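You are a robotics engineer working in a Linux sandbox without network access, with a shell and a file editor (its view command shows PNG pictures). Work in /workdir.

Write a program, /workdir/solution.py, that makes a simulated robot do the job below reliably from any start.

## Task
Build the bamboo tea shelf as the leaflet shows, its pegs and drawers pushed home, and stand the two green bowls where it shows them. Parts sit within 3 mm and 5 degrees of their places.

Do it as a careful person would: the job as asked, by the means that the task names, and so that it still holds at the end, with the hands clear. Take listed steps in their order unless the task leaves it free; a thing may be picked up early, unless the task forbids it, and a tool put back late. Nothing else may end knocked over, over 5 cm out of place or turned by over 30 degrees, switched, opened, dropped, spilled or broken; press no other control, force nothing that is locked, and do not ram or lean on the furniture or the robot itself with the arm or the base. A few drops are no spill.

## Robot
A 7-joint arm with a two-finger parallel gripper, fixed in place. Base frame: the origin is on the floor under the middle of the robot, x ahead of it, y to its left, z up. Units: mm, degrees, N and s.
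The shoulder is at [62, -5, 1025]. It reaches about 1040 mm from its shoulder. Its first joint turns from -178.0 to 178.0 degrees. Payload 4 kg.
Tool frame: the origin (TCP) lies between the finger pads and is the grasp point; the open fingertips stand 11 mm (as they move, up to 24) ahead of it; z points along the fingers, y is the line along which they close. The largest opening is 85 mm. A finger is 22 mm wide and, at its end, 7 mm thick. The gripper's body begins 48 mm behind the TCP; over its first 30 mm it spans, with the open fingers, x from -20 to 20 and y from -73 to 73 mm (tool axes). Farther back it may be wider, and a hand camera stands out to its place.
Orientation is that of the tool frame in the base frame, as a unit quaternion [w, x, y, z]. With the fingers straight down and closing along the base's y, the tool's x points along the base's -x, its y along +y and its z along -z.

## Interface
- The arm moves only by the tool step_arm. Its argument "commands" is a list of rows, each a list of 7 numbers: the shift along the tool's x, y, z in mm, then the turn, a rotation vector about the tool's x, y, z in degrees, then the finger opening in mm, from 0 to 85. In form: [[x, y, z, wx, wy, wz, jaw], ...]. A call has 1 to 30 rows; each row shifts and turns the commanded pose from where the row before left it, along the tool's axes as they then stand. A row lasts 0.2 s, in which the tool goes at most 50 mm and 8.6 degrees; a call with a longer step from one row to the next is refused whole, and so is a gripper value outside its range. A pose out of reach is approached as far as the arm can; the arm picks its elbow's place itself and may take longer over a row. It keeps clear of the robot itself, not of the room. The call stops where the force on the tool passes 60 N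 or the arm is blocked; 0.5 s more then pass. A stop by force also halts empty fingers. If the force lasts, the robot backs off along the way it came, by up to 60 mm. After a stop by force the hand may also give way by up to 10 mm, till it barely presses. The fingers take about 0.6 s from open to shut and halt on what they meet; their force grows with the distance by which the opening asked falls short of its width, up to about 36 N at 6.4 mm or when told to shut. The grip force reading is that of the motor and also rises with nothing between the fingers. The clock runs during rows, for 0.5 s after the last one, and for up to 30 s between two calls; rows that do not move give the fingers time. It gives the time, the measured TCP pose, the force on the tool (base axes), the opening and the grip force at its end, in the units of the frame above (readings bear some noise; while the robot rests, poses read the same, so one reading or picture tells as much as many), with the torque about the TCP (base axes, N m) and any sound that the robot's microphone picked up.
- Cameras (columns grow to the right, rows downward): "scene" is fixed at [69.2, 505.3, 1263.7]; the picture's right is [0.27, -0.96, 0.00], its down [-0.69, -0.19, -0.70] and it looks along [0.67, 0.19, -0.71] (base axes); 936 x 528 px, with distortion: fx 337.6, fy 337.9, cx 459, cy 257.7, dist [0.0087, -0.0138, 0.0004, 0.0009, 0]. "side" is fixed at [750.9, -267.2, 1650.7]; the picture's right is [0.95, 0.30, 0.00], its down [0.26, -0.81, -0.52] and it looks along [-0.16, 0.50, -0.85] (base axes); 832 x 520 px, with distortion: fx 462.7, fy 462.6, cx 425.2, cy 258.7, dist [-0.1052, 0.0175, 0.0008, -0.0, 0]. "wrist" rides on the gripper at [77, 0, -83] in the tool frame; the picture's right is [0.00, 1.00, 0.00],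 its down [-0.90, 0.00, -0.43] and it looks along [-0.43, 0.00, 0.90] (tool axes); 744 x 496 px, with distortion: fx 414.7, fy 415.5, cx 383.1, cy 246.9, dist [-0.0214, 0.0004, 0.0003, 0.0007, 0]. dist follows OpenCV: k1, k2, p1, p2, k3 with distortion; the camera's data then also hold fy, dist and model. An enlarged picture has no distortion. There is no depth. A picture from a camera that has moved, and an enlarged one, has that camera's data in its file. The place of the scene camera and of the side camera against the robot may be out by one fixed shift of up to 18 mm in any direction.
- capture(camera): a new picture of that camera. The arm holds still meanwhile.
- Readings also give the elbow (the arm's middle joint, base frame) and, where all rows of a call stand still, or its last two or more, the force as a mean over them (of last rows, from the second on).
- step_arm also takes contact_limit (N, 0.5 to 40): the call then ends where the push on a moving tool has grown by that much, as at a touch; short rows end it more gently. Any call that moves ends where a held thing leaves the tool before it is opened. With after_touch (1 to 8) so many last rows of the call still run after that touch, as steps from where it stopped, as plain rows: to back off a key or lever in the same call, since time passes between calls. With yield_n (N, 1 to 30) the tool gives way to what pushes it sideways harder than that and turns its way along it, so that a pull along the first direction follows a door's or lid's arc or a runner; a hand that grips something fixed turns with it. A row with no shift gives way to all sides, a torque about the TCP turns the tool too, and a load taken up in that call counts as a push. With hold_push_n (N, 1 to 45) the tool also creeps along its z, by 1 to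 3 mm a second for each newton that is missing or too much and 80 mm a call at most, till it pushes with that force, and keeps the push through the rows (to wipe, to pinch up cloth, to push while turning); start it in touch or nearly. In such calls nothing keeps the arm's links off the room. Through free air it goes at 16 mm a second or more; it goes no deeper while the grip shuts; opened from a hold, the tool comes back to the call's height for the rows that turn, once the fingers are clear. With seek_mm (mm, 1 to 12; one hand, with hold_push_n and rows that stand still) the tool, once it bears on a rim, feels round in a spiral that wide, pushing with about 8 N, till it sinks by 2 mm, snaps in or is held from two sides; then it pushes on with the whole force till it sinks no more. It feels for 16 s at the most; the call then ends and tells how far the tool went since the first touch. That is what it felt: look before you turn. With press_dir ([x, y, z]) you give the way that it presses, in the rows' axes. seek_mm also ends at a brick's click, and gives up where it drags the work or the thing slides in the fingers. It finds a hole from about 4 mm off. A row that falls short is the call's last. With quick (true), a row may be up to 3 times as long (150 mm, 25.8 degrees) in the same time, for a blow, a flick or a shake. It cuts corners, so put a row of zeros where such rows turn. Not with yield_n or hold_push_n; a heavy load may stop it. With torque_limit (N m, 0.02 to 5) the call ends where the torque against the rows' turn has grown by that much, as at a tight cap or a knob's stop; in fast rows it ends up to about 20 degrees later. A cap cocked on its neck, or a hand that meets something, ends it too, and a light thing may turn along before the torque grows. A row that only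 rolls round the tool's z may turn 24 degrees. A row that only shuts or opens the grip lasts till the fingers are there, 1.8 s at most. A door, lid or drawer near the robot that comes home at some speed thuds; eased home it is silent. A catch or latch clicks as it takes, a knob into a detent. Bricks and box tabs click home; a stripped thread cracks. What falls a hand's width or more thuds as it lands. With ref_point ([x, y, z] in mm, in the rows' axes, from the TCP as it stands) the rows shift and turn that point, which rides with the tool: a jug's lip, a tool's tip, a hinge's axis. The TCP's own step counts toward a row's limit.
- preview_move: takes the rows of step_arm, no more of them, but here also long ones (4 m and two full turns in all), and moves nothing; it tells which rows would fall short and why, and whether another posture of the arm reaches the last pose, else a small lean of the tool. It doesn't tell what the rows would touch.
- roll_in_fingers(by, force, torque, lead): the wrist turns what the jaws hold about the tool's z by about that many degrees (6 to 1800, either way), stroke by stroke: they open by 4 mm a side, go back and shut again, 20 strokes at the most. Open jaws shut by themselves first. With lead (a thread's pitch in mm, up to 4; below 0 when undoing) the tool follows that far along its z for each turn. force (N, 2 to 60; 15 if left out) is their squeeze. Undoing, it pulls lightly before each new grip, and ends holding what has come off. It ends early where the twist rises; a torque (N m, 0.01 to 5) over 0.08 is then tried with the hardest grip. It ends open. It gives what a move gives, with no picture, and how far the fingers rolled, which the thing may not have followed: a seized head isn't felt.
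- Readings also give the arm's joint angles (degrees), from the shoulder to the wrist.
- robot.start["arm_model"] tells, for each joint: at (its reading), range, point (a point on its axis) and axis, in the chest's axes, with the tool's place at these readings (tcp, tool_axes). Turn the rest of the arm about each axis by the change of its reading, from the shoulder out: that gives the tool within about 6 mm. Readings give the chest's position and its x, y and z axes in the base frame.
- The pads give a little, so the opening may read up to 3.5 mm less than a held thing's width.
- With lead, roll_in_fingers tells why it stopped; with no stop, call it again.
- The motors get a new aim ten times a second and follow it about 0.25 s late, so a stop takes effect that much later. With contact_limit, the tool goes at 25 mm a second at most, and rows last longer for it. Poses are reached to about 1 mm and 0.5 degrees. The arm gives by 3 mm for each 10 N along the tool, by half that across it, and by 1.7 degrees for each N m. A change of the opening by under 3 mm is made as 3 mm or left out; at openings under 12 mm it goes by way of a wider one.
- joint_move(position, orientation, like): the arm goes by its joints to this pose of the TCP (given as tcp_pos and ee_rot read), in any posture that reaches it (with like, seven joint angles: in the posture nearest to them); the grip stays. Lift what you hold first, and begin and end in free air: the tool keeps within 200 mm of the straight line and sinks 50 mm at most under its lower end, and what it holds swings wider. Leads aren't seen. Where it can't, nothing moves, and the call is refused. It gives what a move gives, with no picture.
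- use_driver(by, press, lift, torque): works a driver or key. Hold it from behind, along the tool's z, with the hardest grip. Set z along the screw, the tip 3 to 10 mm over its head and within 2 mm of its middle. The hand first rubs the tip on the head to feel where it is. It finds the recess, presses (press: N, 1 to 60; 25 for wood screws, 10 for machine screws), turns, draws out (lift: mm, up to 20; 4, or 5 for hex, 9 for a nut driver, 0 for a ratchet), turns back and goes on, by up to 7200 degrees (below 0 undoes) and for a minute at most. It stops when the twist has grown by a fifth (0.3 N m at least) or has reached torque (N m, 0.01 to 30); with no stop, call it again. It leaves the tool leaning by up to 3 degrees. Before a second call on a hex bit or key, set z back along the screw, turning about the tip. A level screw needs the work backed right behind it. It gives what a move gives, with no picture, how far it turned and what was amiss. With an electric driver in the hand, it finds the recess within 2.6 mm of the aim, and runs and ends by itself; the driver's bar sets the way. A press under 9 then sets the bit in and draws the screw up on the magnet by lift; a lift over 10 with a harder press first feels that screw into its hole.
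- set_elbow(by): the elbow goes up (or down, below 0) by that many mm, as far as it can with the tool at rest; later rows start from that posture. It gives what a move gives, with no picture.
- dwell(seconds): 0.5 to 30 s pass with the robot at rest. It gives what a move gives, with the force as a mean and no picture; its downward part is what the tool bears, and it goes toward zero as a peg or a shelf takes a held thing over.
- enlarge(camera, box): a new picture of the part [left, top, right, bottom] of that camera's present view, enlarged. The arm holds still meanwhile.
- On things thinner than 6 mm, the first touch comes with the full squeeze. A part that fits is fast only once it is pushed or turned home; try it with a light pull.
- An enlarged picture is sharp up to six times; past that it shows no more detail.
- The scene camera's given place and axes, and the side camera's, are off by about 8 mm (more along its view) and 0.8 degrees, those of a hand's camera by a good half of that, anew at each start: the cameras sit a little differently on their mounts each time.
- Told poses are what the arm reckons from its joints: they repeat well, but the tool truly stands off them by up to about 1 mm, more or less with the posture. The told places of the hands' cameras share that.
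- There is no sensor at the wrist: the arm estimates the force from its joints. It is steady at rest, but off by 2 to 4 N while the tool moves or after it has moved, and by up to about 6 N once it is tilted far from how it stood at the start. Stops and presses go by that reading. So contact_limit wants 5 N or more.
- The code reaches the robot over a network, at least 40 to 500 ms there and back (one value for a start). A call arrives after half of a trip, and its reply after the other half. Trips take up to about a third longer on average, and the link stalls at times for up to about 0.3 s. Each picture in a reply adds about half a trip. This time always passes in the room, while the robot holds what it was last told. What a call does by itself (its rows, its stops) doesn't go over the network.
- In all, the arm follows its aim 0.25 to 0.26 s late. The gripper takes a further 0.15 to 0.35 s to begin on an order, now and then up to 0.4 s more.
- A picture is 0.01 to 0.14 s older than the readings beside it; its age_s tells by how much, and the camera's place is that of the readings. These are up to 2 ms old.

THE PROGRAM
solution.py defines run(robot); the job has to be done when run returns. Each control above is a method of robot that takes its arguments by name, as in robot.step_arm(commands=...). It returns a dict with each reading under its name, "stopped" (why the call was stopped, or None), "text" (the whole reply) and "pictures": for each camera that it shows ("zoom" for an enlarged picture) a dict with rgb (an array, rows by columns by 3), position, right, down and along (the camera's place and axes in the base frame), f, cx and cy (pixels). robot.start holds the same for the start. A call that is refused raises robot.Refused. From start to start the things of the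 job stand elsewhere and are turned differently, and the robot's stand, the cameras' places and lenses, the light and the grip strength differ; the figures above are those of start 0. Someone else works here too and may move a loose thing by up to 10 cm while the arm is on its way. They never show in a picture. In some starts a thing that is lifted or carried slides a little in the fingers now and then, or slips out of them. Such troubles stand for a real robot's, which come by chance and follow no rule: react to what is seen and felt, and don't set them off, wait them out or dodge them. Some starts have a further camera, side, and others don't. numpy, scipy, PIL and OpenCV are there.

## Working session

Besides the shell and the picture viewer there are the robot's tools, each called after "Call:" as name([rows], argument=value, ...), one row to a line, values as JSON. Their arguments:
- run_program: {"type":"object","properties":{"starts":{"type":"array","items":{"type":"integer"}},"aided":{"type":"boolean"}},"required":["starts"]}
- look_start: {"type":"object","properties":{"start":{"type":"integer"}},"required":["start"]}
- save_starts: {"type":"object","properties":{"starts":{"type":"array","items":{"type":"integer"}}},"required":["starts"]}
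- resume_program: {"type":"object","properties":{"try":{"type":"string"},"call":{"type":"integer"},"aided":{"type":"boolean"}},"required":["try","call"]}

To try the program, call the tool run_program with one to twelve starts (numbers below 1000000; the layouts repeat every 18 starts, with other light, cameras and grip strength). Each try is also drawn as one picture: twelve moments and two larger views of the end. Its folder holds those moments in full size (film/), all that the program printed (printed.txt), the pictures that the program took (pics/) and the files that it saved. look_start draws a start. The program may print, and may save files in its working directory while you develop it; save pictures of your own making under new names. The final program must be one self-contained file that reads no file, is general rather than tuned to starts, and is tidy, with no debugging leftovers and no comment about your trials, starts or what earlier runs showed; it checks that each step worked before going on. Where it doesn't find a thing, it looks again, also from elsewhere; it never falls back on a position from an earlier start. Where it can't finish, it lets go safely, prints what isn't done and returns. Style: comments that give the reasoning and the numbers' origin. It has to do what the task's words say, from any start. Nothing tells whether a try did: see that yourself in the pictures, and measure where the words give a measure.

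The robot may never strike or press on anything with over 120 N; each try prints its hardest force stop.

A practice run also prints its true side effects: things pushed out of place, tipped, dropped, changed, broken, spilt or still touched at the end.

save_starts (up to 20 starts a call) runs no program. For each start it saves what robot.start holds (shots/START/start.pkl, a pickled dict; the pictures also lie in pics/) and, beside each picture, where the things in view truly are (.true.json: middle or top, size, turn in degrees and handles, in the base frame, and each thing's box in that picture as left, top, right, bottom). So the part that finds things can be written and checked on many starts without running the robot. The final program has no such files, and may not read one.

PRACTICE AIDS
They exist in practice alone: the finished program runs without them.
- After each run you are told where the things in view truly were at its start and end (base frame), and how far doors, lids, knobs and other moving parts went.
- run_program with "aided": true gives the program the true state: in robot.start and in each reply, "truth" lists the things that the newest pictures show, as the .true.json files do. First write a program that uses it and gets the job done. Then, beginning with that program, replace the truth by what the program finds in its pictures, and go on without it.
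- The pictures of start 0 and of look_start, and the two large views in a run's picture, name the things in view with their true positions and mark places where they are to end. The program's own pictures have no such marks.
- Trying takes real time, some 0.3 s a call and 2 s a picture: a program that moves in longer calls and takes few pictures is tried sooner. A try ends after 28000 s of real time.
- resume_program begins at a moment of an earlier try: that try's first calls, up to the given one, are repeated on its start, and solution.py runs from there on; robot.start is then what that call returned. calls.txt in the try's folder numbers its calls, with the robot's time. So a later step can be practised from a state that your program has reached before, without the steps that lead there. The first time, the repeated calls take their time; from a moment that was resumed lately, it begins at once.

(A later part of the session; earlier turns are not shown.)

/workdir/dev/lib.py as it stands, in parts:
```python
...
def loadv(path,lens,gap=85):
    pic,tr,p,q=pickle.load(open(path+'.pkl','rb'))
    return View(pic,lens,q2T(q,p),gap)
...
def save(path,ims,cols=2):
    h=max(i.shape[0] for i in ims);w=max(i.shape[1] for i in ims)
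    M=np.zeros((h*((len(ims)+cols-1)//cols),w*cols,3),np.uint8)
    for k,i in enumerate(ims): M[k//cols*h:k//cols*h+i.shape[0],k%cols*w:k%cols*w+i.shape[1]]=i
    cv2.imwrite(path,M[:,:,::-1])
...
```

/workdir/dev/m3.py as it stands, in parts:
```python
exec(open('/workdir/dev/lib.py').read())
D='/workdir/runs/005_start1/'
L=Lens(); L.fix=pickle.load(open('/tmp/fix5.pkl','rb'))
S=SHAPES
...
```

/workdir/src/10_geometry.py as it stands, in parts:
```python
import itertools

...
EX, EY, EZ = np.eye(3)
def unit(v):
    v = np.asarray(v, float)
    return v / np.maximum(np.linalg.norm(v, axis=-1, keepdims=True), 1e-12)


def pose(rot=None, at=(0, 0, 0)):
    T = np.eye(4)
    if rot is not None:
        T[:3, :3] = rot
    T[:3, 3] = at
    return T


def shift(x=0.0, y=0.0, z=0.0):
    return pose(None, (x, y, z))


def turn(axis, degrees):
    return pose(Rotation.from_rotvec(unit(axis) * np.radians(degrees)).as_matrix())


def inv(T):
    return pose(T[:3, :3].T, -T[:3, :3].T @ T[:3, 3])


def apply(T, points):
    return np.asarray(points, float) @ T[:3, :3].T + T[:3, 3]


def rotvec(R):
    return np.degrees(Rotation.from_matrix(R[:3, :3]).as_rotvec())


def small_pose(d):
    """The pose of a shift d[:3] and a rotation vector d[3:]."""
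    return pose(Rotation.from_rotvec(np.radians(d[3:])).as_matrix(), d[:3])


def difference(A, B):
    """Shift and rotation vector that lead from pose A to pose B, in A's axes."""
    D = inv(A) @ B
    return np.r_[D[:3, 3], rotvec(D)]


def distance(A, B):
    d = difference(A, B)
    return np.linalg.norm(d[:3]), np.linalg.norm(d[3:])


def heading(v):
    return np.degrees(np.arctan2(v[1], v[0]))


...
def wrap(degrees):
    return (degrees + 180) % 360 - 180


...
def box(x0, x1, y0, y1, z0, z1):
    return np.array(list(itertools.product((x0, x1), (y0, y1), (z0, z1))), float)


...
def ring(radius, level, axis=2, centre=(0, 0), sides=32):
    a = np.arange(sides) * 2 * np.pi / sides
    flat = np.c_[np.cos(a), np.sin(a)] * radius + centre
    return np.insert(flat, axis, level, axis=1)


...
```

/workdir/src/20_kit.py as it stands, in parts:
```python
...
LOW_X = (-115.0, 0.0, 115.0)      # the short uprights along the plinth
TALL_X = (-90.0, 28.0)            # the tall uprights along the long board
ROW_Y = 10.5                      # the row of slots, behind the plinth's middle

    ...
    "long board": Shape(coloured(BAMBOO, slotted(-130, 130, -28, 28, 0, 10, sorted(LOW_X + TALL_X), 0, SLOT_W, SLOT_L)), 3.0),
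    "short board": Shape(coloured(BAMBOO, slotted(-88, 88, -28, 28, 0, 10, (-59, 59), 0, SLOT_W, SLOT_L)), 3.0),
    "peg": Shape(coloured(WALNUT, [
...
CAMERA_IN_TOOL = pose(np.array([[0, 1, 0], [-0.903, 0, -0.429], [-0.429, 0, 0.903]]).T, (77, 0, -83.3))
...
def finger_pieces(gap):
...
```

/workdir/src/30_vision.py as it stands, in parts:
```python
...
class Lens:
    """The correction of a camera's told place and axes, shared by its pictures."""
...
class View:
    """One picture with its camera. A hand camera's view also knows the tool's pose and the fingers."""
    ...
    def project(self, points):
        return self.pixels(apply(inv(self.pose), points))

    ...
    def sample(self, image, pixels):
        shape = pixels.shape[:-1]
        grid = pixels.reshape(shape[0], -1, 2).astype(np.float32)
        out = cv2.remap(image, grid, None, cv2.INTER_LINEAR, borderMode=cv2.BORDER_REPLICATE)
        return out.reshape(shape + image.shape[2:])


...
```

View /tmp/a.png

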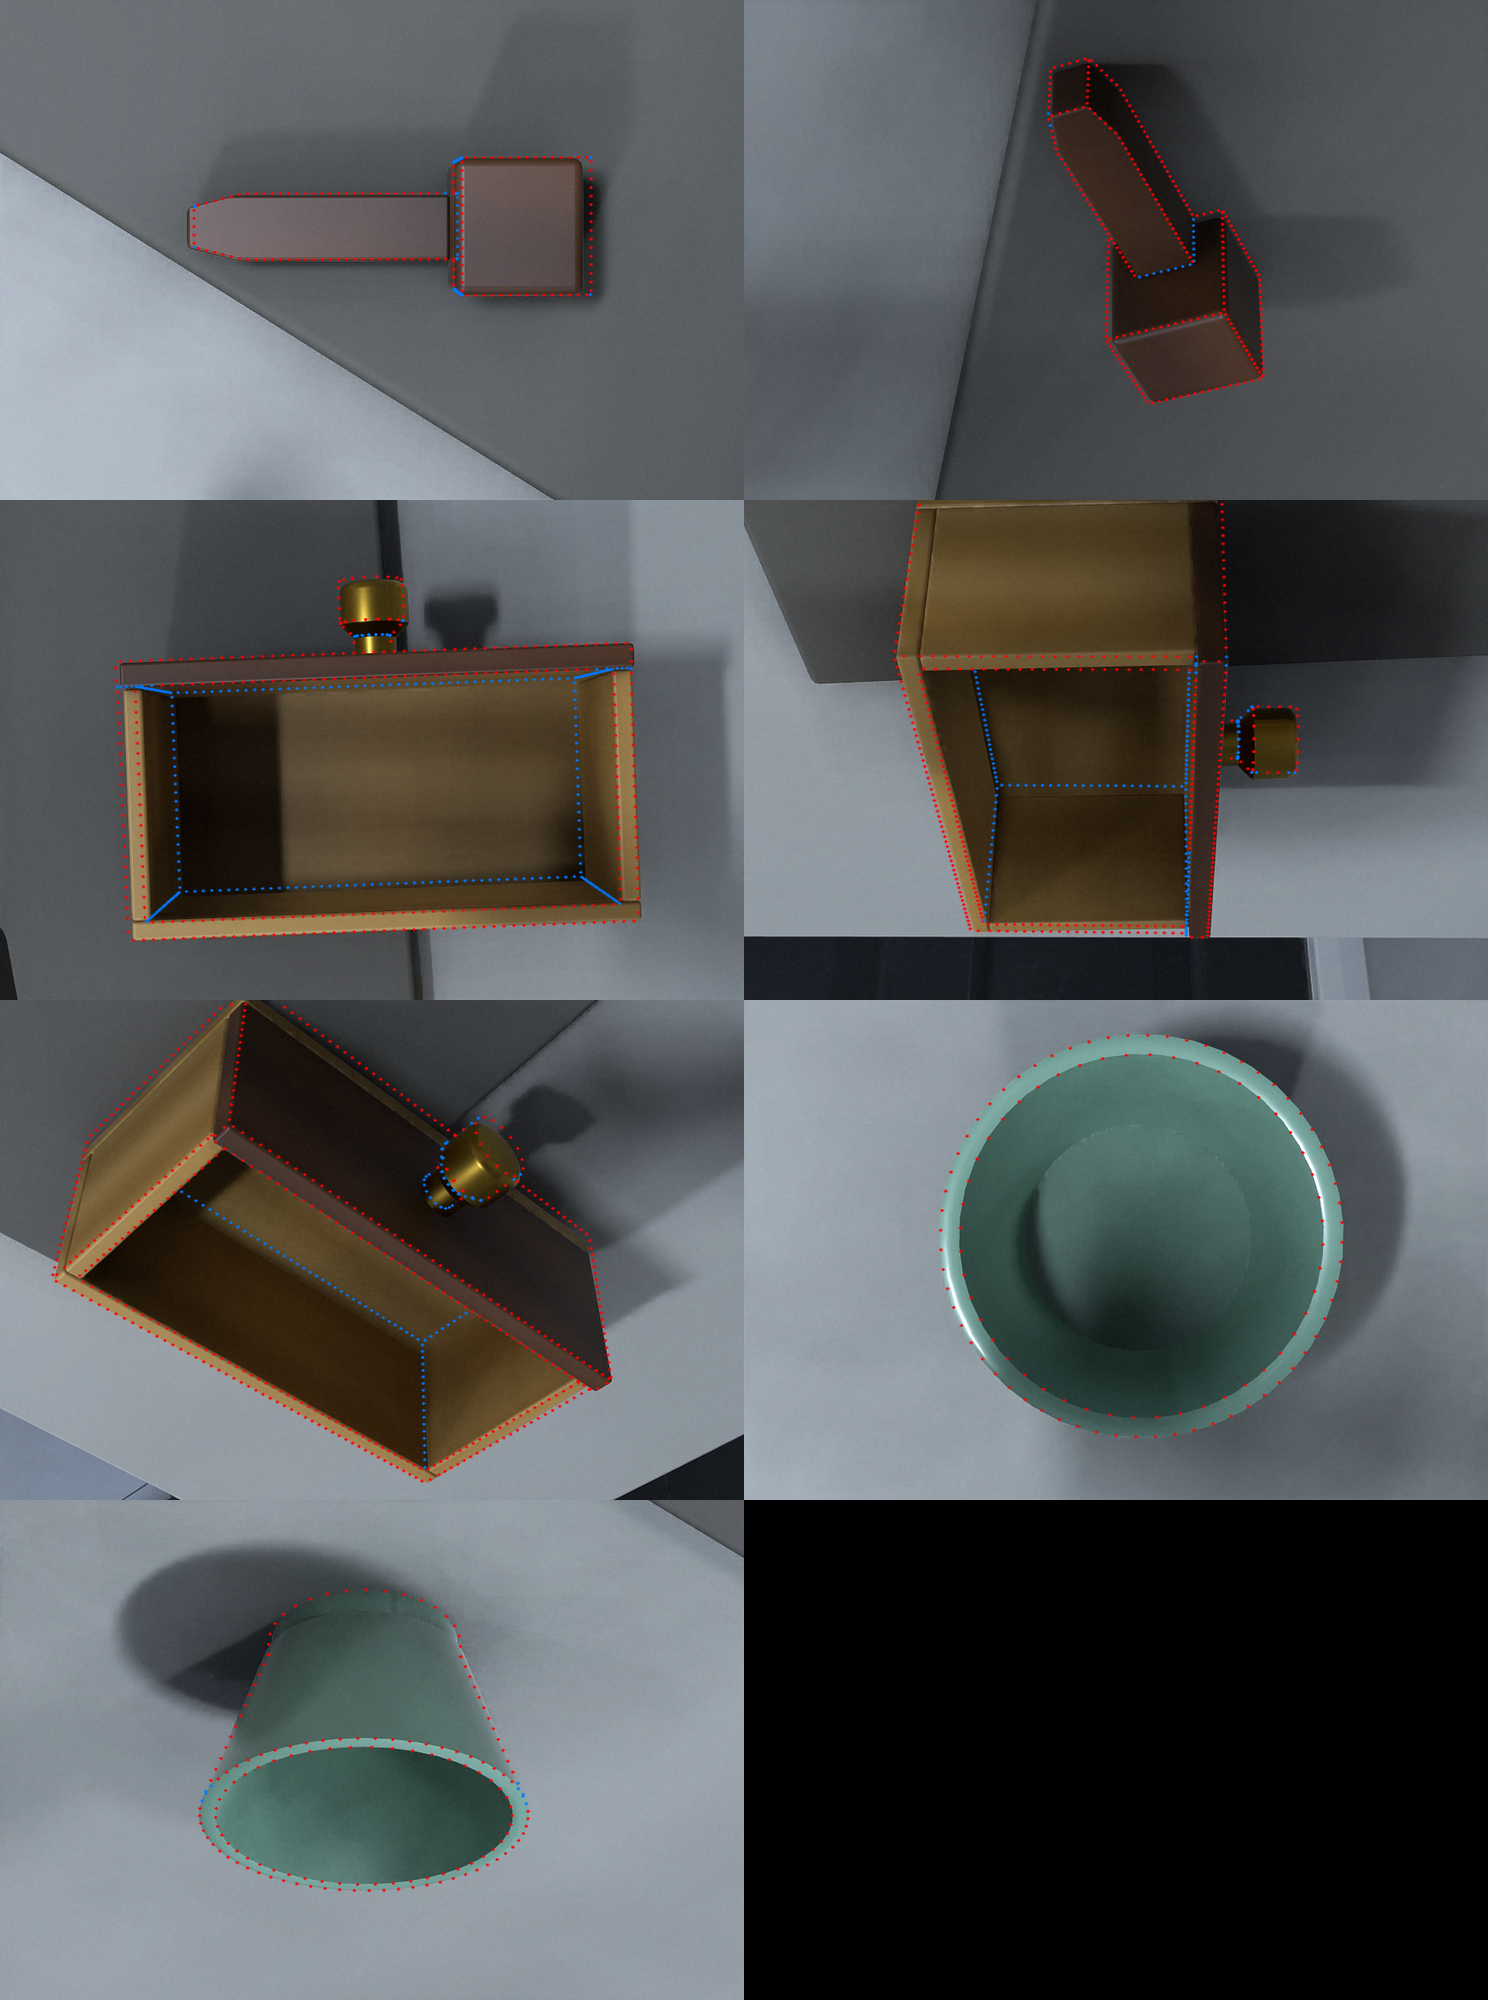

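```bash
cd /workdir; cat > dev/m4.py <<'E'
exec(open('/workdir/dev/lib.py').read())
D='/workdir/runs/005_start1/'
L=Lens(); L.fix=pickle.load(open('/tmp/fix5.pkl','rb'))
def edges1d(v,T,a,b,n=None):
    a=np.array(a,float);b=np.array(b,float);n=int(np.linalg.norm(b-a)/0.05)
    P=a+np.linspace(0,1,n)[:,None]*(b-a); ax=np.argmax(np.abs(b-a)); side=np.eye(3)[1-ax]
    pr=np.mean([v.sample(v.smooth,v.project(apply(T,P+s*side))[:,None])[:,0] for s in np.linspace(-3,3,7)],0)
    g=np.linalg.norm(ndimage.gaussian_filter1d(pr,3,0,order=1),axis=1)
    k=[i for i in range(12,n-12) if g[i]==g[i-12:i+13].max() and g[i]>0.12*g.max()]
    return np.round(P[k,ax],2)
for name,f,T0,Lh,xs in [('long board','lb_t_z',shift(447,-254,746),135,0),('long board','lb_t',shift(447,-254,746),135,0),('short board','sb_t_z',shift(408,-345,746),93,59),('plinth','plinth0',shift(519,-42,730)@turn(EZ,-95.5),143,0)]:
    v=loadv(D+f,L); T,s,n=fit(SHAPES[name],T0@turn(EZ,4.5),[v],[5,5,5,1,1,3],reach=4); z=20 if name=='plinth' else 10;y=10.5*(z==20)
    print(name,s,T[:3,3],edges1d(v,T,[-Lh,y,z],[Lh,y,z]),edges1d(v,T,[xs,-50,z],[xs,50,z]))
v=loadv(D+'lb_m_z',L);T=shift(446.6,-254.4,746.5)@turn(EZ,4.5);print(edges1d(v,T,[-20,0,10],[40,0,10]),edges1d(v,T,[0,-25,10],[0,30,10]))
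# leaflet plan view
pic=pickle.load(open('/workdir/runs/003_start1/L_above.pkl','rb'))[0]; im=pic['rgb'][::-1,::-1].copy()
g=cv2.GaussianBlur(im.astype(np.float32).mean(2),(0,0),1)
m=(g<90).astype(np.uint8); m=cv2.morphologyEx(m,cv2.MORPH_OPEN,np.ones((5,5))); n,lab,st,_=cv2.connectedComponentsWithStats(m); k=lab[320,350]
c=cv2.convexHull(np.argwhere(lab==k)[:,::-1].astype(np.float32)); q=cv2.approxPolyDP(c,8,True)[:,0]; print(q)
q=np.array(sorted(q,key=lambda p:(p[1]>240,p[0])),np.float32)
H=cv2.getPerspectiveTransform(q,np.float32([[0,0],[276,0],[0,90],[276,90]])*5+20)
R=cv2.warpPerspective(im,H,(1420,490),flags=cv2.INTER_CUBIC).astype(np.float32)
gm=(R[...,1]-R[...,0]>8).astype(np.uint8); gm=cv2.morphologyEx(gm,cv2.MORPH_CLOSE,np.ones((9,9)))
for c in cv2.findContours(gm,0,1)[0]:
    if len(c)>200: (x,y),ax,_=cv2.fitEllipse(c); print('bowl',(x-20)/5-138,45-(y-20)/5,np.array(ax)/5)
def lines(pr,f):
    pr=ndimage.gaussian_filter1d(pr,1.2); return np.round([f(i) for i in range(5,len(pr)-5) if pr[i]==pr[i-5:i+6].min() and pr[i]<0.8*pr[i-5:i+6].max()],1)
for y in (10.5,22,35,-26): r=int(20+(45-y)*5); print(y,lines(R[r-3:r+4].mean((0,2)),lambda i:(i-20)/5-138))
for x in (-60,-90,-103,-75,-57.5): r=int(20+(x+138)*5); print(x,lines(R[:,r-3:r+4].mean((1,2)),lambda i:45-(i-20)/5))
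E
python3 dev/m4.py; cat > dev/m5.py <<'E'
exec(open('/workdir/dev/lib.py').read())
ref=pickle.load(open('/workdir/runs/002_start1/leaf.pkl','rb'))[0]['rgb']
ref=cv2.resize(ref[100:395,175:585][::-1,::-1],None,fx=1.5,fy=1.5)
sift=cv2.SIFT_create(contrastThreshold=0.01); asf=cv2.AffineFeature_create(sift,2)
k0,d0=asf.detectAndCompute(ref,None); ims=[]
for i in range(18):
    s=pickle.load(open(f'/workdir/shots/{i}/start.pkl','rb'));best=(0,None)
    for c in ('scene','side'):
        im=cv2.resize(s['pictures'][c]['rgb'],None,fx=2,fy=2,interpolation=cv2.INTER_CUBIC)
        k,d=sift.detectAndCompute(im,None); m=cv2.BFMatcher().match(d,d0); m=sorted(m,key=lambda x:x.distance)[:200]
        H,inl=cv2.findHomography(np.float32([k[a.queryIdx].pt for a in m]),np.float32([k0[a.trainIdx].pt for a in m]),cv2.RANSAC,5)
        if inl.sum()>best[0]: best=(inl.sum(),cv2.warpPerspective(im,H,ref.shape[1::-1]))
    ims.append(cv2.resize(best[1][150:],(410,195)))
save('/tmp/a.png',ims,3)
E
python3 dev/m5.py
```

```text
long board 0.9083746060333184 [ 446.76 -254.37  746.47] [-134.4  -129.85 -120.6  -116.   -109.6   -95.59  -91.84  -84.59   -5.63    5.28   24.38   33.98   35.43  109.55  113.8   116.1   120.35  129.9 ] [-27.89 -15.58   5.38  15.53  27.89  39.99]
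long board 0.9455870255024095 [ 446.7  -254.38  746.52] [-134.4  -130.05 -120.35 -116.   -109.85  -95.29  -91.59  -84.29   -5.53    5.33   24.68   35.53  109.7   113.9   115.9   120.6   129.95] [-28.09 -15.43   5.58  15.28  27.99  40.05]
short board 0.7914099630346768 [ 407.84 -345.54  745.96] [-91.85 -87.95 -65.54 -62.54 -54.49  54.79  61.59  63.14  65.74  88.05] [-27.94 -15.53 -14.63   4.53  15.53  27.94  46.1 ]
plinth 0.932706266634406 [518.92 -41.8  730.08] [-137.9  -120.75 -115.55 -112.89 -108.99   -5.73   -1.23    4.78  109.44  116.35  120.2   138.1 ] [-44.8   -5.58  -3.48  25.74  38.79  40.2   46.7 ]
[-5.29  5.67 24.99 34.35 35.8 ] [-15.49 -14.64  15.44  27.9 ]
[[700. 142.]
 [691. 348.]
 [ 47. 341.]
 [ 50. 137.]]
bowl -40.42494506835938 -47.652746582031256 [ 2.7  17.25]
bowl -80.31166381835938 -47.632104492187494 [ 2.66 21.12]
bowl 118.32060546874999 -47.24861450195313 [ 3.23 16.41]
bowl 78.5122314453125 -47.416479492187506 [ 3.15 14.36]
bowl 6.648120117187489 -47.54083862304688 [ 3.   25.12]
bowl -140.5588764190674 -37.86336059570313 [ 3.43 19.45]
bowl -140.68587856292726 -16.3259033203125 [ 2.94 27.54]
bowl 140.63413085937498 -9.810827636718749 [ 2.75 49.43]
bowl -140.72366733551024 19.738607788085936 [ 2.97 18.81]
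bowl -29.6541748046875 9.827679443359372 [49.36 49.71]
bowl 88.50261230468749 9.986679077148438 [49.17 49.45]
bowl 104.7441162109375 47.58369045257568 [ 2.96 13.34]
bowl -27.397216796875 47.659629821777344 [ 3.11 22.59]
bowl -75.67505493164063 47.612378215789796 [ 3.23 51.7 ]
bowl -488.9592041015625 239.53272705078126 [114.04 799.91]
10.5 [-137.8 -130.4 -120.4 -118.2 -110.4  -95.4  -84.8  -63.4  -54.8  -52.2  -45.4  -14.    -7.2   -5.8   -4.6    4.    25.2   35.6   50.6   58.4   63.4   64.8
   66.    72.8  104.   110.8  112.2  113.4  120.6  130.6  137.8]
22 [-138.  -130.6 -120.6 -118.2  -95.4  -84.8  -51.6  -50.   -48.6  -39.6  -19.6  -10.8   -9.2   -7.8   25.2   35.6   58.4   66.6   68.    69.6   78.6   98.6
  107.4  108.8  110.4  120.6  130.4  137.8]
35 [-138.  -130.6 -118.4   58.4  130.4  137.8]
-26 [-137.6  -63.8  -50.    65.4  137.8]
-60 [ 44.6  38.4 -18.4 -23.4 -26.2 -35.6 -45. ]
-90 [ 44.8  38.4  25.2  23.4  -3.8  -5.6 -18.6 -45.2]
-103 [ 44.8  38.4  17.6   2.  -18.6 -45.2]
-75 [ 44.6  38.2  13.6   6.  -18.6 -45. ]
-57.5 [ 44.6  38.4 -18.2 -23.2 -26.2 -35.6 -45. ]
```

View /tmp/a.png

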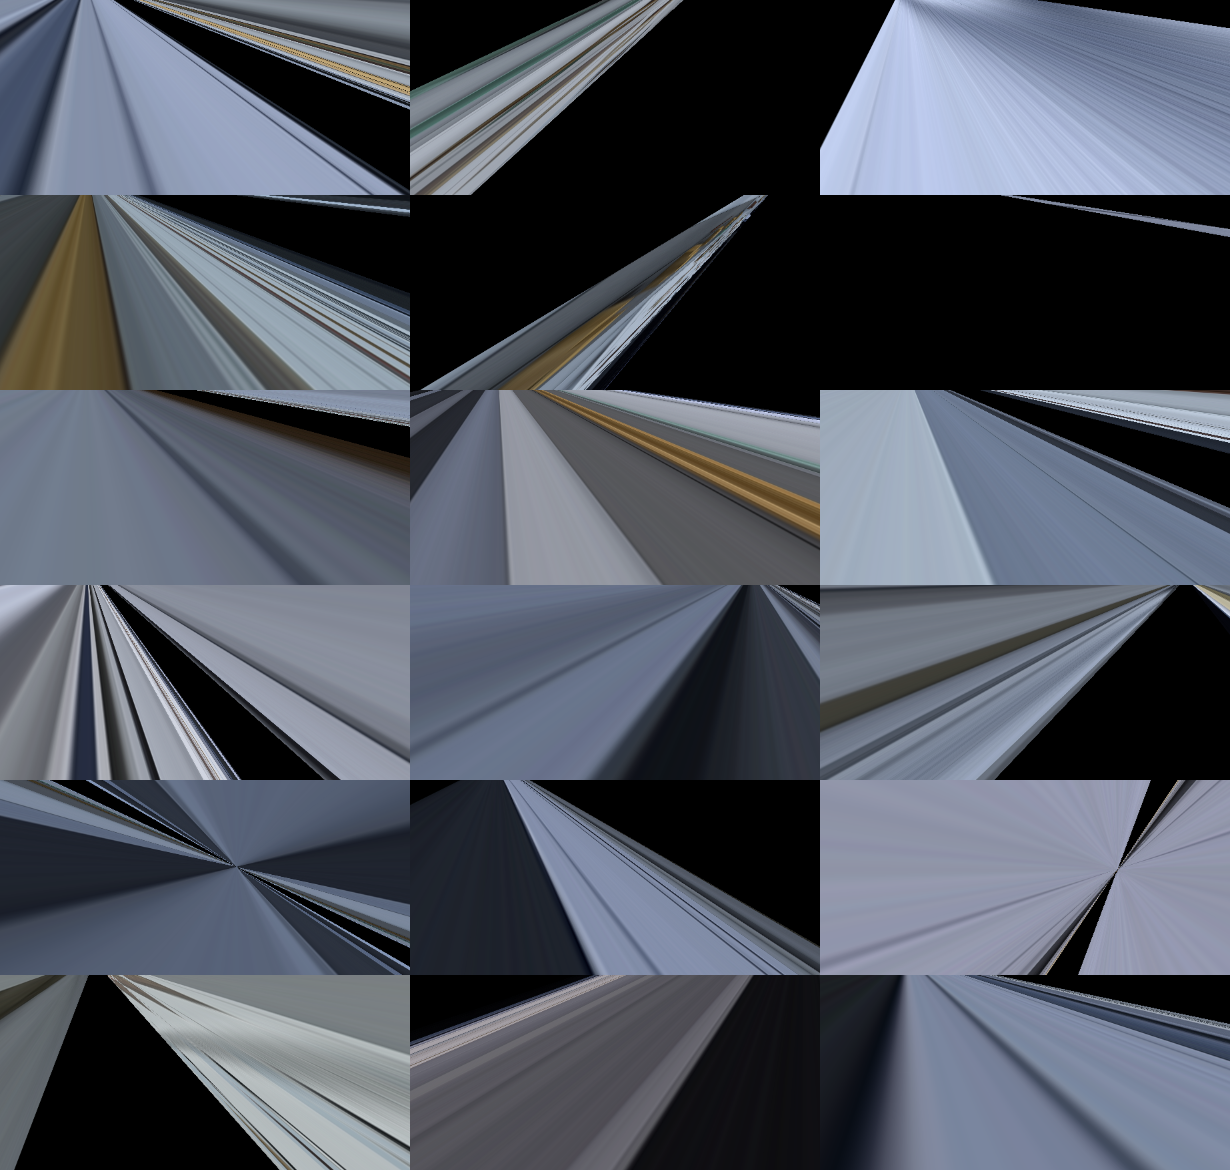

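```bash
cd /workdir; sed -i 's/TALL_X = (-90.0, 28.0) /TALL_X = (-90.0, 30.0) /; s/ROW_Y = 10.5 /ROW_Y = 10.0 /; s/(-59, 59)/(-60, 60)/' src/20_kit.py
python3 - <<'E'
s=open('/workdir/src/20_kit.py').read()
s+='''
def skin(pieces, spacing):
    """Points about `spacing` apart all over the surfaces of convex pieces."""
    points = []
    for piece in pieces:
        for a, b, c in piece[ConvexHull(piece).simplices]:
            n = int(max(np.linalg.norm(b - a), np.linalg.norm(c - a), np.linalg.norm(c - b)) / spacing) + 1
            i, j = np.nonzero(np.add.outer(np.arange(n + 1), np.arange(n + 1)) <= n)
            points.append(a + np.outer(i / n, b - a) + np.outer(j / n, c - a))
    points = np.vstack(points)
    return points[np.unique(np.round(points / (0.7 * spacing)), axis=0, return_index=True)[1]]


# The gripper's body, the wrist behind it, and the hand camera on its bracket.
HAND_BODY = skin([box(-20, 20, -40, 40, -80, -48), np.vstack([ring(40, -78, sides=12), ring(50, -310, sides=12)]),
                  box(45, 110, -25, 25, -125, -68), box(30, 90, -48, 48, -205, -135)], 10)


@functools.lru_cache(None)
def hand_points(gap):
    """Points on the whole hand with the fingers that far open, in the tool's axes."""
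    pieces = finger_pieces(gap)
    return np.vstack([skin(pieces[0::3], 3.5), skin(pieces[1::3], 5), skin(pieces[2::3], 9), HAND_BODY])

'''
open('/workdir/src/20_kit.py','w').write(s)
s=open('/workdir/src/10_geometry.py').read()
s=s.replace('import itertools','import functools\nimport itertools')
open('/workdir/src/10_geometry.py','w').write(s)
E
cat > src/50_arm.py <<'E'
# ------------------------------------------------------------------ the arm

class Trouble(Exception):
    """A step did not work out; the caller looks again and retries, or gives up."""


class Kinematics:
    """The arm's geometry, as the robot tells it, to judge what is in reach and in which posture."""

    def __init__(self, start):
        model = start["arm_model"]
        chest = pose(np.array(start["chest axes"]).T, start["chest position"])
        self.rest = np.array(model["at"])
        self.limits = np.array(model["range"])
        self.points = apply(chest, model["point"])
        self.axes = unit(np.array(model["axis"]) @ chest[:3, :3].T)
        self.tool = chest @ pose(Rotation.from_matrix(np.array(model["tool_axes"]).T).as_matrix(), model["tcp"])
        self.shoulder = self.points[1]

    def forward(self, joints):
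        """Tool poses, and the joints' points and axes, for rows of joint angles."""
        joints = np.atleast_2d(joints)
        T = np.tile(np.eye(4), (len(joints), 1, 1))
        points, axes = [], []
        for point, axis, angle in zip(self.points, self.axes, np.radians(joints - self.rest).T):
            points.append(T[:, :3, :3] @ point + T[:, :3, 3])
            axes.append(T[:, :3, :3] @ axis)
            K = np.cross(np.eye(3), axis)
            link = np.tile(np.eye(4), (len(joints), 1, 1))
            link[:, :3, :3] += np.sin(angle)[:, None, None] * K + (1 - np.cos(angle))[:, None, None] * (K @ K)
            link[:, :3, 3] = point - link[:, :3, :3] @ point
            T = T @ link
        return T @ self.tool, np.stack(points, 1), np.stack(axes, 1)

    def _descend(self, q, goals, rounds):
        """Damped least squares; the spare joint holds the elbow up and the joints off their ends."""
        low, high = self.limits.T
        for _ in range(rounds):
            T, points, axes = self.forward(q)
            twist = Rotation.from_matrix(goals[:, :3, :3] @ T[:, :3, :3].transpose(0, 2, 1)).as_rotvec()
            miss = np.c_[(goals[:, :3, 3] - T[:, :3, 3]) / 300, twist]
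            J = np.concatenate([np.cross(axes, T[:, None, :3, 3] - points) / 300, axes], 2).transpose(0, 2, 1)
            room = np.minimum(q - low, high - q)
            wish = np.radians(0.3 * np.clip(22 - room, 0, None) * np.sign(low + high - 2 * q))
            wish[:, 2] -= 0.03 * np.radians(q[:, 2])
            rest = miss - np.einsum("nij,nj->ni", J, wish)
            gain = np.linalg.solve(J @ J.transpose(0, 2, 1) + 0.002 * np.eye(6), rest[..., None])[..., 0]
            step = np.degrees(wish + np.einsum("nij,ni->nj", J, gain))
            step *= 20 / np.maximum(np.abs(step).max(1, keepdims=True), 20)
            q = np.clip(q + step, low, high)
        return q, np.linalg.norm(miss, axis=1) < 0.012

    def strain(self, q, reached):
        """0 for an easy posture, more near a joint's end or with the elbow low, infinite if unfit."""
        low, high = self.limits.T
        room = np.minimum(q - low, high - q)
        room[:, 3] = np.minimum(q[:, 3] - low[3] - 8, 2 * (high[3] - q[:, 3]))
        elbow = self.forward(q)[1][:, 3, 2] - self.shoulder[2]
        cost = np.sum((np.clip(25 - room, 0, None) / 15) ** 2, 1) + (q[:, 2] / 60) ** 2 + np.clip(150 - elbow, 0, None) / 200
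        return np.where(reached & (room.min(1) > 5) & (elbow > 10) & (np.abs(q[:, 2]) < 85), cost, np.inf)

    def solve(self, goals):
        """The easiest posture for each tool pose, and its strain."""
        goals = np.asarray(goals).reshape(-1, 4, 4)
        azimuth = heading((goals[:, :3, 3] - 300 * goals[:, :3, 2] - self.shoulder).T)
        roll = wrap(heading(goals[:, :3, 0].T) - azimuth)
        seeds = []
        for swivel, wrist, extra in ((0, 55, 0), (0, -20, 0), (40, 55, 0), (-40, 55, 0), (0, 55, 360)):
            seed = np.tile([0.0, 35, swivel, 90, 0, wrist, 0], (len(goals), 1))
            seed[:, 0], seed[:, 6] = azimuth + 0.5 * swivel, np.clip(roll - extra * np.sign(roll), -170, 170)
            seeds.append(seed)
        q, reached = self._descend(np.vstack(seeds), np.tile(goals, (len(seeds), 1, 1)), 40)
        cost = self.strain(q, reached).reshape(len(seeds), -1)
        best, each = cost.argmin(0), np.arange(len(goals))
        return q.reshape(len(seeds), -1, 7)[best, each], cost[best, each]

    def follow(self, q, goals):
        """The postures that grow out of q for nearby tool poses, and their strain."""
        q, reached = self._descend(np.array(q, float).reshape(-1, 7), np.asarray(goals).reshape(-1, 4, 4), 20)
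        return q, self.strain(q, reached)


class Arm:
    """Moves and readings. The rows of step_arm count from the commanded pose, so that is kept here."""

    def __init__(self, robot):
        self.robot, self.kinematics, self.lens = robot, Kinematics(robot.start), Lens()
        self._read(robot.start)
        self.aim, self.trust, self.jaw = self.tool.copy(), 1, 85.0

    def _read(self, reply):
        w, x, y, z = reply["ee_rot"]
        self.tool = pose(Rotation.from_quat([x, y, z, w]).as_matrix(), reply["tcp_pos"])
        self.force = np.array(reply["contact_force"])
        self.gap, self.joints = reply["finger_gap"], np.array(reply["joint angles"])
        self.stopped, self.text = reply["stopped"], reply["text"]

    def _rows(self, path, step, twist):
        rows, here = [], self.aim
        for goal in path:
            way, spin = goal[:3, 3] - here[:3, 3], rotvec(inv(here) @ goal)
            n = int(max(1, np.ceil(np.linalg.norm(way) / step), np.ceil(np.linalg.norm(spin) / twist)))
            for _ in range(n):
                row = np.r_[here[:3, :3].T @ way / n, spin / n]
                rows.append([float(v) for v in row] + [float(self.jaw)])
                here = here @ small_pose(row)
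        return rows

    def move(self, *path, step=30.0, twist=7.0, rest=0, **options):
        """Go straight through the poses. True if it got there, False after a touch or a stop."""
        rows = self._rows(path, step, twist) + [[0.0] * 6 + [float(self.jaw)]] * rest
        for first in range(0, len(rows), 30):
            line = [self.aim]
            for row in rows[first:first + 30]:
                line.append(line[-1] @ small_pose(np.array(row[:6])))
            self._read(self.robot.step_arm(commands=rows[first:first + 30], **options))
            if self.stopped:
                self._after_stop(line)
                return False
            self.aim = line[-1]
            # A pose is reached to 1 mm and 0.5 degrees, and the arm gives 3 mm for 10 N; more is a shortfall.
            off, askew = distance(self.aim, self.tool)
            load = np.linalg.norm(self.force)
            if off > 2.5 + 0.35 * load or askew > 1.5 + 0.15 * load:
                self.aim, self.trust = self.tool.copy(), 1
                return False
        return True

    def _after_stop(self, line):
        """After a touch the command lies on the rows' line where the tool got to; else at the tool."""
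        here, self.aim, nearest = self.tool[:3, 3], self.tool.copy(), 3.0
        for a, b in zip(line, line[1:]) if "row's line" in self.stopped else ():
            way = b[:3, 3] - a[:3, 3]
            at = a[:3, 3] + way * np.clip((here - a[:3, 3]) @ way / max(way @ way, 1e-9), 0, 1)
            if np.linalg.norm(at - here) < nearest:
                self.aim, nearest = pose(a[:3, :3], at), np.linalg.norm(at - here)
        if nearest == 3.0:
            self.trust = 1

    def glide(self, *path, **options):
        """A move through free air, which has to arrive."""
        if not self.move(*path, **options):
            raise Trouble("the arm did not get where it should: " + (self.stopped or "out of reach"))
        # The tool scatters about its command, so the mean of the misses tells where the command is.
        self.trust = min(self.trust + 1, 8)
        self.aim = self.aim @ small_pose(difference(self.aim, self.tool) / self.trust)

    def fingers(self, opening):
        self.jaw = float(np.clip(opening, 0, 85))
        self._read(self.robot.step_arm(commands=[[0.0] * 6 + [self.jaw]]))

    def reaches(self, *path):
        rows = self._rows(path, 1000, 90)
        return "fall short" not in self.robot.preview_move(commands=rows)["text"]

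    def swing(self, goal, joints):
        """Go by the joints to a pose, in the given posture."""
        x, y, z, w = (float(v) for v in Rotation.from_matrix(goal[:3, :3]).as_quat())
        self._read(self.robot.joint_move(position=[float(v) for v in goal[:3, 3]], orientation=[w, x, y, z],
                                         like=[float(v) for v in joints]))
        arrived = not self.stopped and distance(goal, self.tool)[0] < 4
        self.aim, self.trust = (goal if arrived else self.tool).copy(), 1
        if not arrived:
            raise Trouble("the arm did not get where it should: " + (self.stopped or "out of reach"))

    def look(self, box=None):
        """A picture from the hand, or an enlarged part of it."""
        if box is None:
            picture = self.robot.capture(camera="wrist")["pictures"]["wrist"]
        else:
            picture = self.robot.enlarge(camera="wrist", box=[int(v) for v in box])["pictures"]["zoom"]
        view = View(picture, self.lens, gap=self.gap)
        # The camera's axes are told to more places than the tool's, so the tool is reckoned from them.
        view.tool = view.told @ inv(CAMERA_IN_TOOL)
        return view

E
cat > dev/k1.py <<'E'
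exec(open('/workdir/dev/lib.py').read())
import time
s=pickle.load(open('/workdir/shots/1/start.pkl','rb')); K=Kinematics(s)
DOWN=np.diag([-1.,1,-1,1])
for q,p in [([-18.4,23.1,-14.6,121.6,9.2,36.4,-2.5],[399.3,-40,850]),([73.0,45.7,81.2,81.3,-44.5,95.2,-175.3],[444.4,268.2,1000.7]),([110.2,-72.9,131.2,29.6,-152.6,-109.9,139.0],[415.9,-448.7,871.0])]: print(K.forward(q)[0][0,:3,3]-p)
t=time.time()
for r in (290,350,450,600,750,850,950):
  for tilt in (-15,0,25,45,60):
    G=[shift(r,0,770)@turn(EY,-tilt)@turn(EZ,y)@DOWN for y in range(0,360,30)]
    q,c=K.solve(G); print(r,tilt,' '.join('  - ' if not np.isfinite(x) else f'{x:4.1f}' for x in c),np.round(q[0]),np.round(q[6]))
print(time.time()-t, len(hand_points(85)))
v=loadv('/workdir/runs/004_start1/fing85',Lens(),85)
E
python3 dev/k1.py
```

```text
[0.49 0.3  0.3 ]
[-0.07 -0.18 -0.17]
[-0.46 -0.33 -0.22]
290 -15  0.2  0.0  0.0  0.0  0.0  0.0  0.0  0.0  0.0  0.0  0.0  0.0 [-17.  36. -22. 132.  24.  32. 155.] [ -1.  34.  -1. 132.   1.  29.  -1.]
290 0   -    -    -    -    -    -    -    -    -    -    -    -  [ -4.  29.  -5. 145.  27.   5. 153.] [ -1.  29.  -0. 145.   2.   5.  -1.]
290 25   -    -    -    -    -    -    -    -    -    -    -    -  [ 23.  17.  28. 145.  15. -36. 167.] [ -6.  19.  -6. 145.  -3. -37.   3.]
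290 45   -    -    -    -    -    -    -    -    -    -    -    -  [  26.  126.   10.  145.  -32. -117.  115.] [  22.  126.    7.  145.  -28. -117.  -55.]
290 60   -    -    -    -    -    -    -    -    -    -    -    -  [166. 106.  -6. 145. -26. -40.  24.] [ 158.  108.   -9.  145.  -37.  -46. -147.]
350 -15  0.3  0.0  0.0  0.0  0.0  0.0  0.0  0.0  0.0  0.0  0.0  0.0 [-18.  40. -25. 120.  24.  40. 156.] [ -0.  37.  -0. 121.   0.  37.  -0.]
350 0  0.2  0.2  0.2  0.2  0.2  0.2  0.2  0.2  0.2  0.2  0.2  0.2 [-10.  32. -13. 135.  26.  15. 153.] [ -7.  32.  -9. 135.  20.  14. -20.]
350 25   -    -    -    -    -    -    -    -    -    -    -    -  [ 19.  34.  27. 145.  23. -41. 159.] [ -4.  33.  -5. 145.  -4. -39.   4.]
350 45   -    -    -    -    -    -    -    -    -    -    -    -  [  10.   89.   19.  145.    8. -117.  165.] [  -4.   89.   -5.  145.   -1. -117.    6.]
350 60   -    -    -    -    -    -    -    -    -    -    -    -  [  68.  126.   50.  145.  -39. -117.   39.] [  69.  126.   47.  145.  -42. -117. -142.]
450 -15  0.5  0.0  0.0  0.0  0.0  0.0  0.0  0.0  0.0  0.0  0.0  0.0 [-19.  48. -29. 101.  25.  54. 157.] [ -0.  44.   0. 102.   0.  50.   0.]
450 0  0.2  0.0  0.0  0.0  0.0  0.0  0.0  0.0  0.0  0.0  0.0  0.0 [-14.  39. -20. 117.  27.  29. 155.] [ -0.  37.  -0. 117.   0.  26.  -0.]
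450 25  1.6  1.5  1.5  1.5  1.5  1.5  1.5  1.5  1.5  1.5  1.5  1.5 [ -13.   38.  -18.  141.  -24.  -25. -154.] [ -5.  36.  -6. 142.  -9. -23.  10.]
450 45   -    -    -    -    -    -    -    -    -    -    -    -  [ 19.  59.  27. 145.  14. -82. 159.] [ -4.  56.  -5. 145.  -2. -80.   4.]
450 60   -    -    -    -    -    -    -    -    -    -    -    -  [  18.   88.   21.  145.   -4. -117.  151.] [  -4.   86.   -4.  145.    2. -117.    6.]
600 -15  0.9  0.0  0.0  0.0  0.0  0.0  0.0  0.0  0.0  0.0  0.0  0.0 [-15.  64. -35.  64.  30.  76. 161.] [-0. 59.  0. 65. -0. 71.  0.]
600 0  0.5  0.0  0.0  0.0  0.0  0.0  0.0  0.0  0.0  0.0  0.0  0.0 [-16.  53. -29.  85.  30.  50. 157.] [-0. 49.  0. 86. -0. 45.  0.]
600 25  0.0  0.0  0.0  0.0  0.0  0.0  0.0  0.0  0.0  0.0  0.0  0.0 [  0.  42.   1. 114.  27.  -1. 153.] [ -0.  42.  -0. 114.   1.  -1.  -0.]
600 45  0.3  0.0  0.0  0.0  0.0  0.0  0.0  0.0  0.0  0.0  0.0  0.0 [ -17.   52.  -23.  130.  -15.  -46. -155.] [ -0.  49.  -0. 130.   0. -44.   0.]
600 60  0.5  0.3  0.3  0.3  0.3  0.3  0.3  0.3  0.3  0.3  0.3  0.3 [ -20.   67.  -25.  136.   -4.  -79. -155.] [ -4.  62.  -4. 136.  -0. -78.   4.]
750 -15   -    -    -    -    -    -    -    -    -    -    -    -  [ -1.  93.   6.   2.  -6. 117. 175.] [ -2.  92.  15.   2. -16. 117.  -3.]
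750 0  1.8  0.0  0.0  0.0  0.0  0.0  0.0  0.0  0.0  0.0  0.0  0.0 [ -9.  72. -35.  39.  34.  75. 168.] [-0. 69.  0. 40. -0. 72.  0.]
750 25  0.2  0.0  0.0  0.0  0.0  0.0  0.0  0.0  0.0  0.0  0.0  0.0 [ -9.  55. -16.  81.  33.  22. 154.] [-0. 54.  0. 82. -0. 20.  0.]
750 45  0.1  0.0  0.0  0.0  0.0  0.0  0.0  0.0  0.0  0.0  0.0  0.0 [  8.  54.  13. 102.  20. -22. 154.] [ -0.  54.   0. 101.   0. -20.  -0.]
750 60  0.3  0.0  0.0  0.0  0.0  0.0  0.0  0.0  0.0  0.0  0.0  0.0 [ -16.   64.  -23.  109.   -7.  -51. -155.] [ -0.  60.   0. 109.   0. -50.  -0.]
850 -15   -    -    -    -    -    -    -    -    -    -    -    -  [ -3. 105.  10.   2. -12. 117. 172.] [ -4. 105.  14.   2. -17. 117. -12.]
850 0   -    -    -    -    -    -    -    -    -    -    -    -  [ -1.  97.   8.   2.  -8. 117. 175.] [ -2.  95.  15.   2. -16. 113.  -6.]
850 25  0.7  0.0  0.0  0.0  0.0  0.0  0.0  0.0  0.0  0.0  0.0  0.0 [-11.  69. -29.  52.  39.  41. 160.] [-0. 65. -0. 53.  0. 37. -0.]
850 45  0.0  0.0  0.0  0.0  0.0  0.0  0.0  0.0  0.0  0.0  0.0  0.0 [  2.  61.   4.  79.  25.  -5. 153.] [-0. 61. -0. 79.  1. -5. -1.]
850 60  0.2  0.0  0.0  0.0  0.0  0.0  0.0  0.0  0.0  0.0  0.0  0.0 [ 11.  66.  19.  89.  11. -34. 154.] [ -0.  65.   0.  89.   0. -33.  -0.]
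950 -15   -    -    -    -    -    -    -    -    -    -    -    -  [ -4. 113.  11.   2. -14. 117. 165.] [ -5. 112.  14.   2. -18. 117. -19.]
950 0   -    -    -    -    -    -    -    -    -    -    -    -  [ -3. 106.  10.   2. -12. 117. 169.] [ -4. 106.  14.   2. -17. 117. -15.]
950 25   -    -    -    -    -    -    -    -    -    -    -    -  [ -0.  92.   2.   2.  -1.  71. 175.] [ -1.  91.  10.   2. -10.  70.  -1.]
950 45  0.3  0.1  0.1  0.1  0.1  0.1  0.1  0.1  0.1  0.1  0.1  0.1 [   5.   73.   15.   49.  -37.   16. -155.] [-0. 73.  0. 48. -1. 14.  1.]
950 60  0.2  0.1  0.1  0.1  0.1  0.1  0.1  0.1  0.1  0.1  0.1  0.1 [  6.  73.  13.  63.  16. -17. 154.] [  0.  73.   0.  63.   1. -16.  -1.]
1.0094151496887207 4785
```

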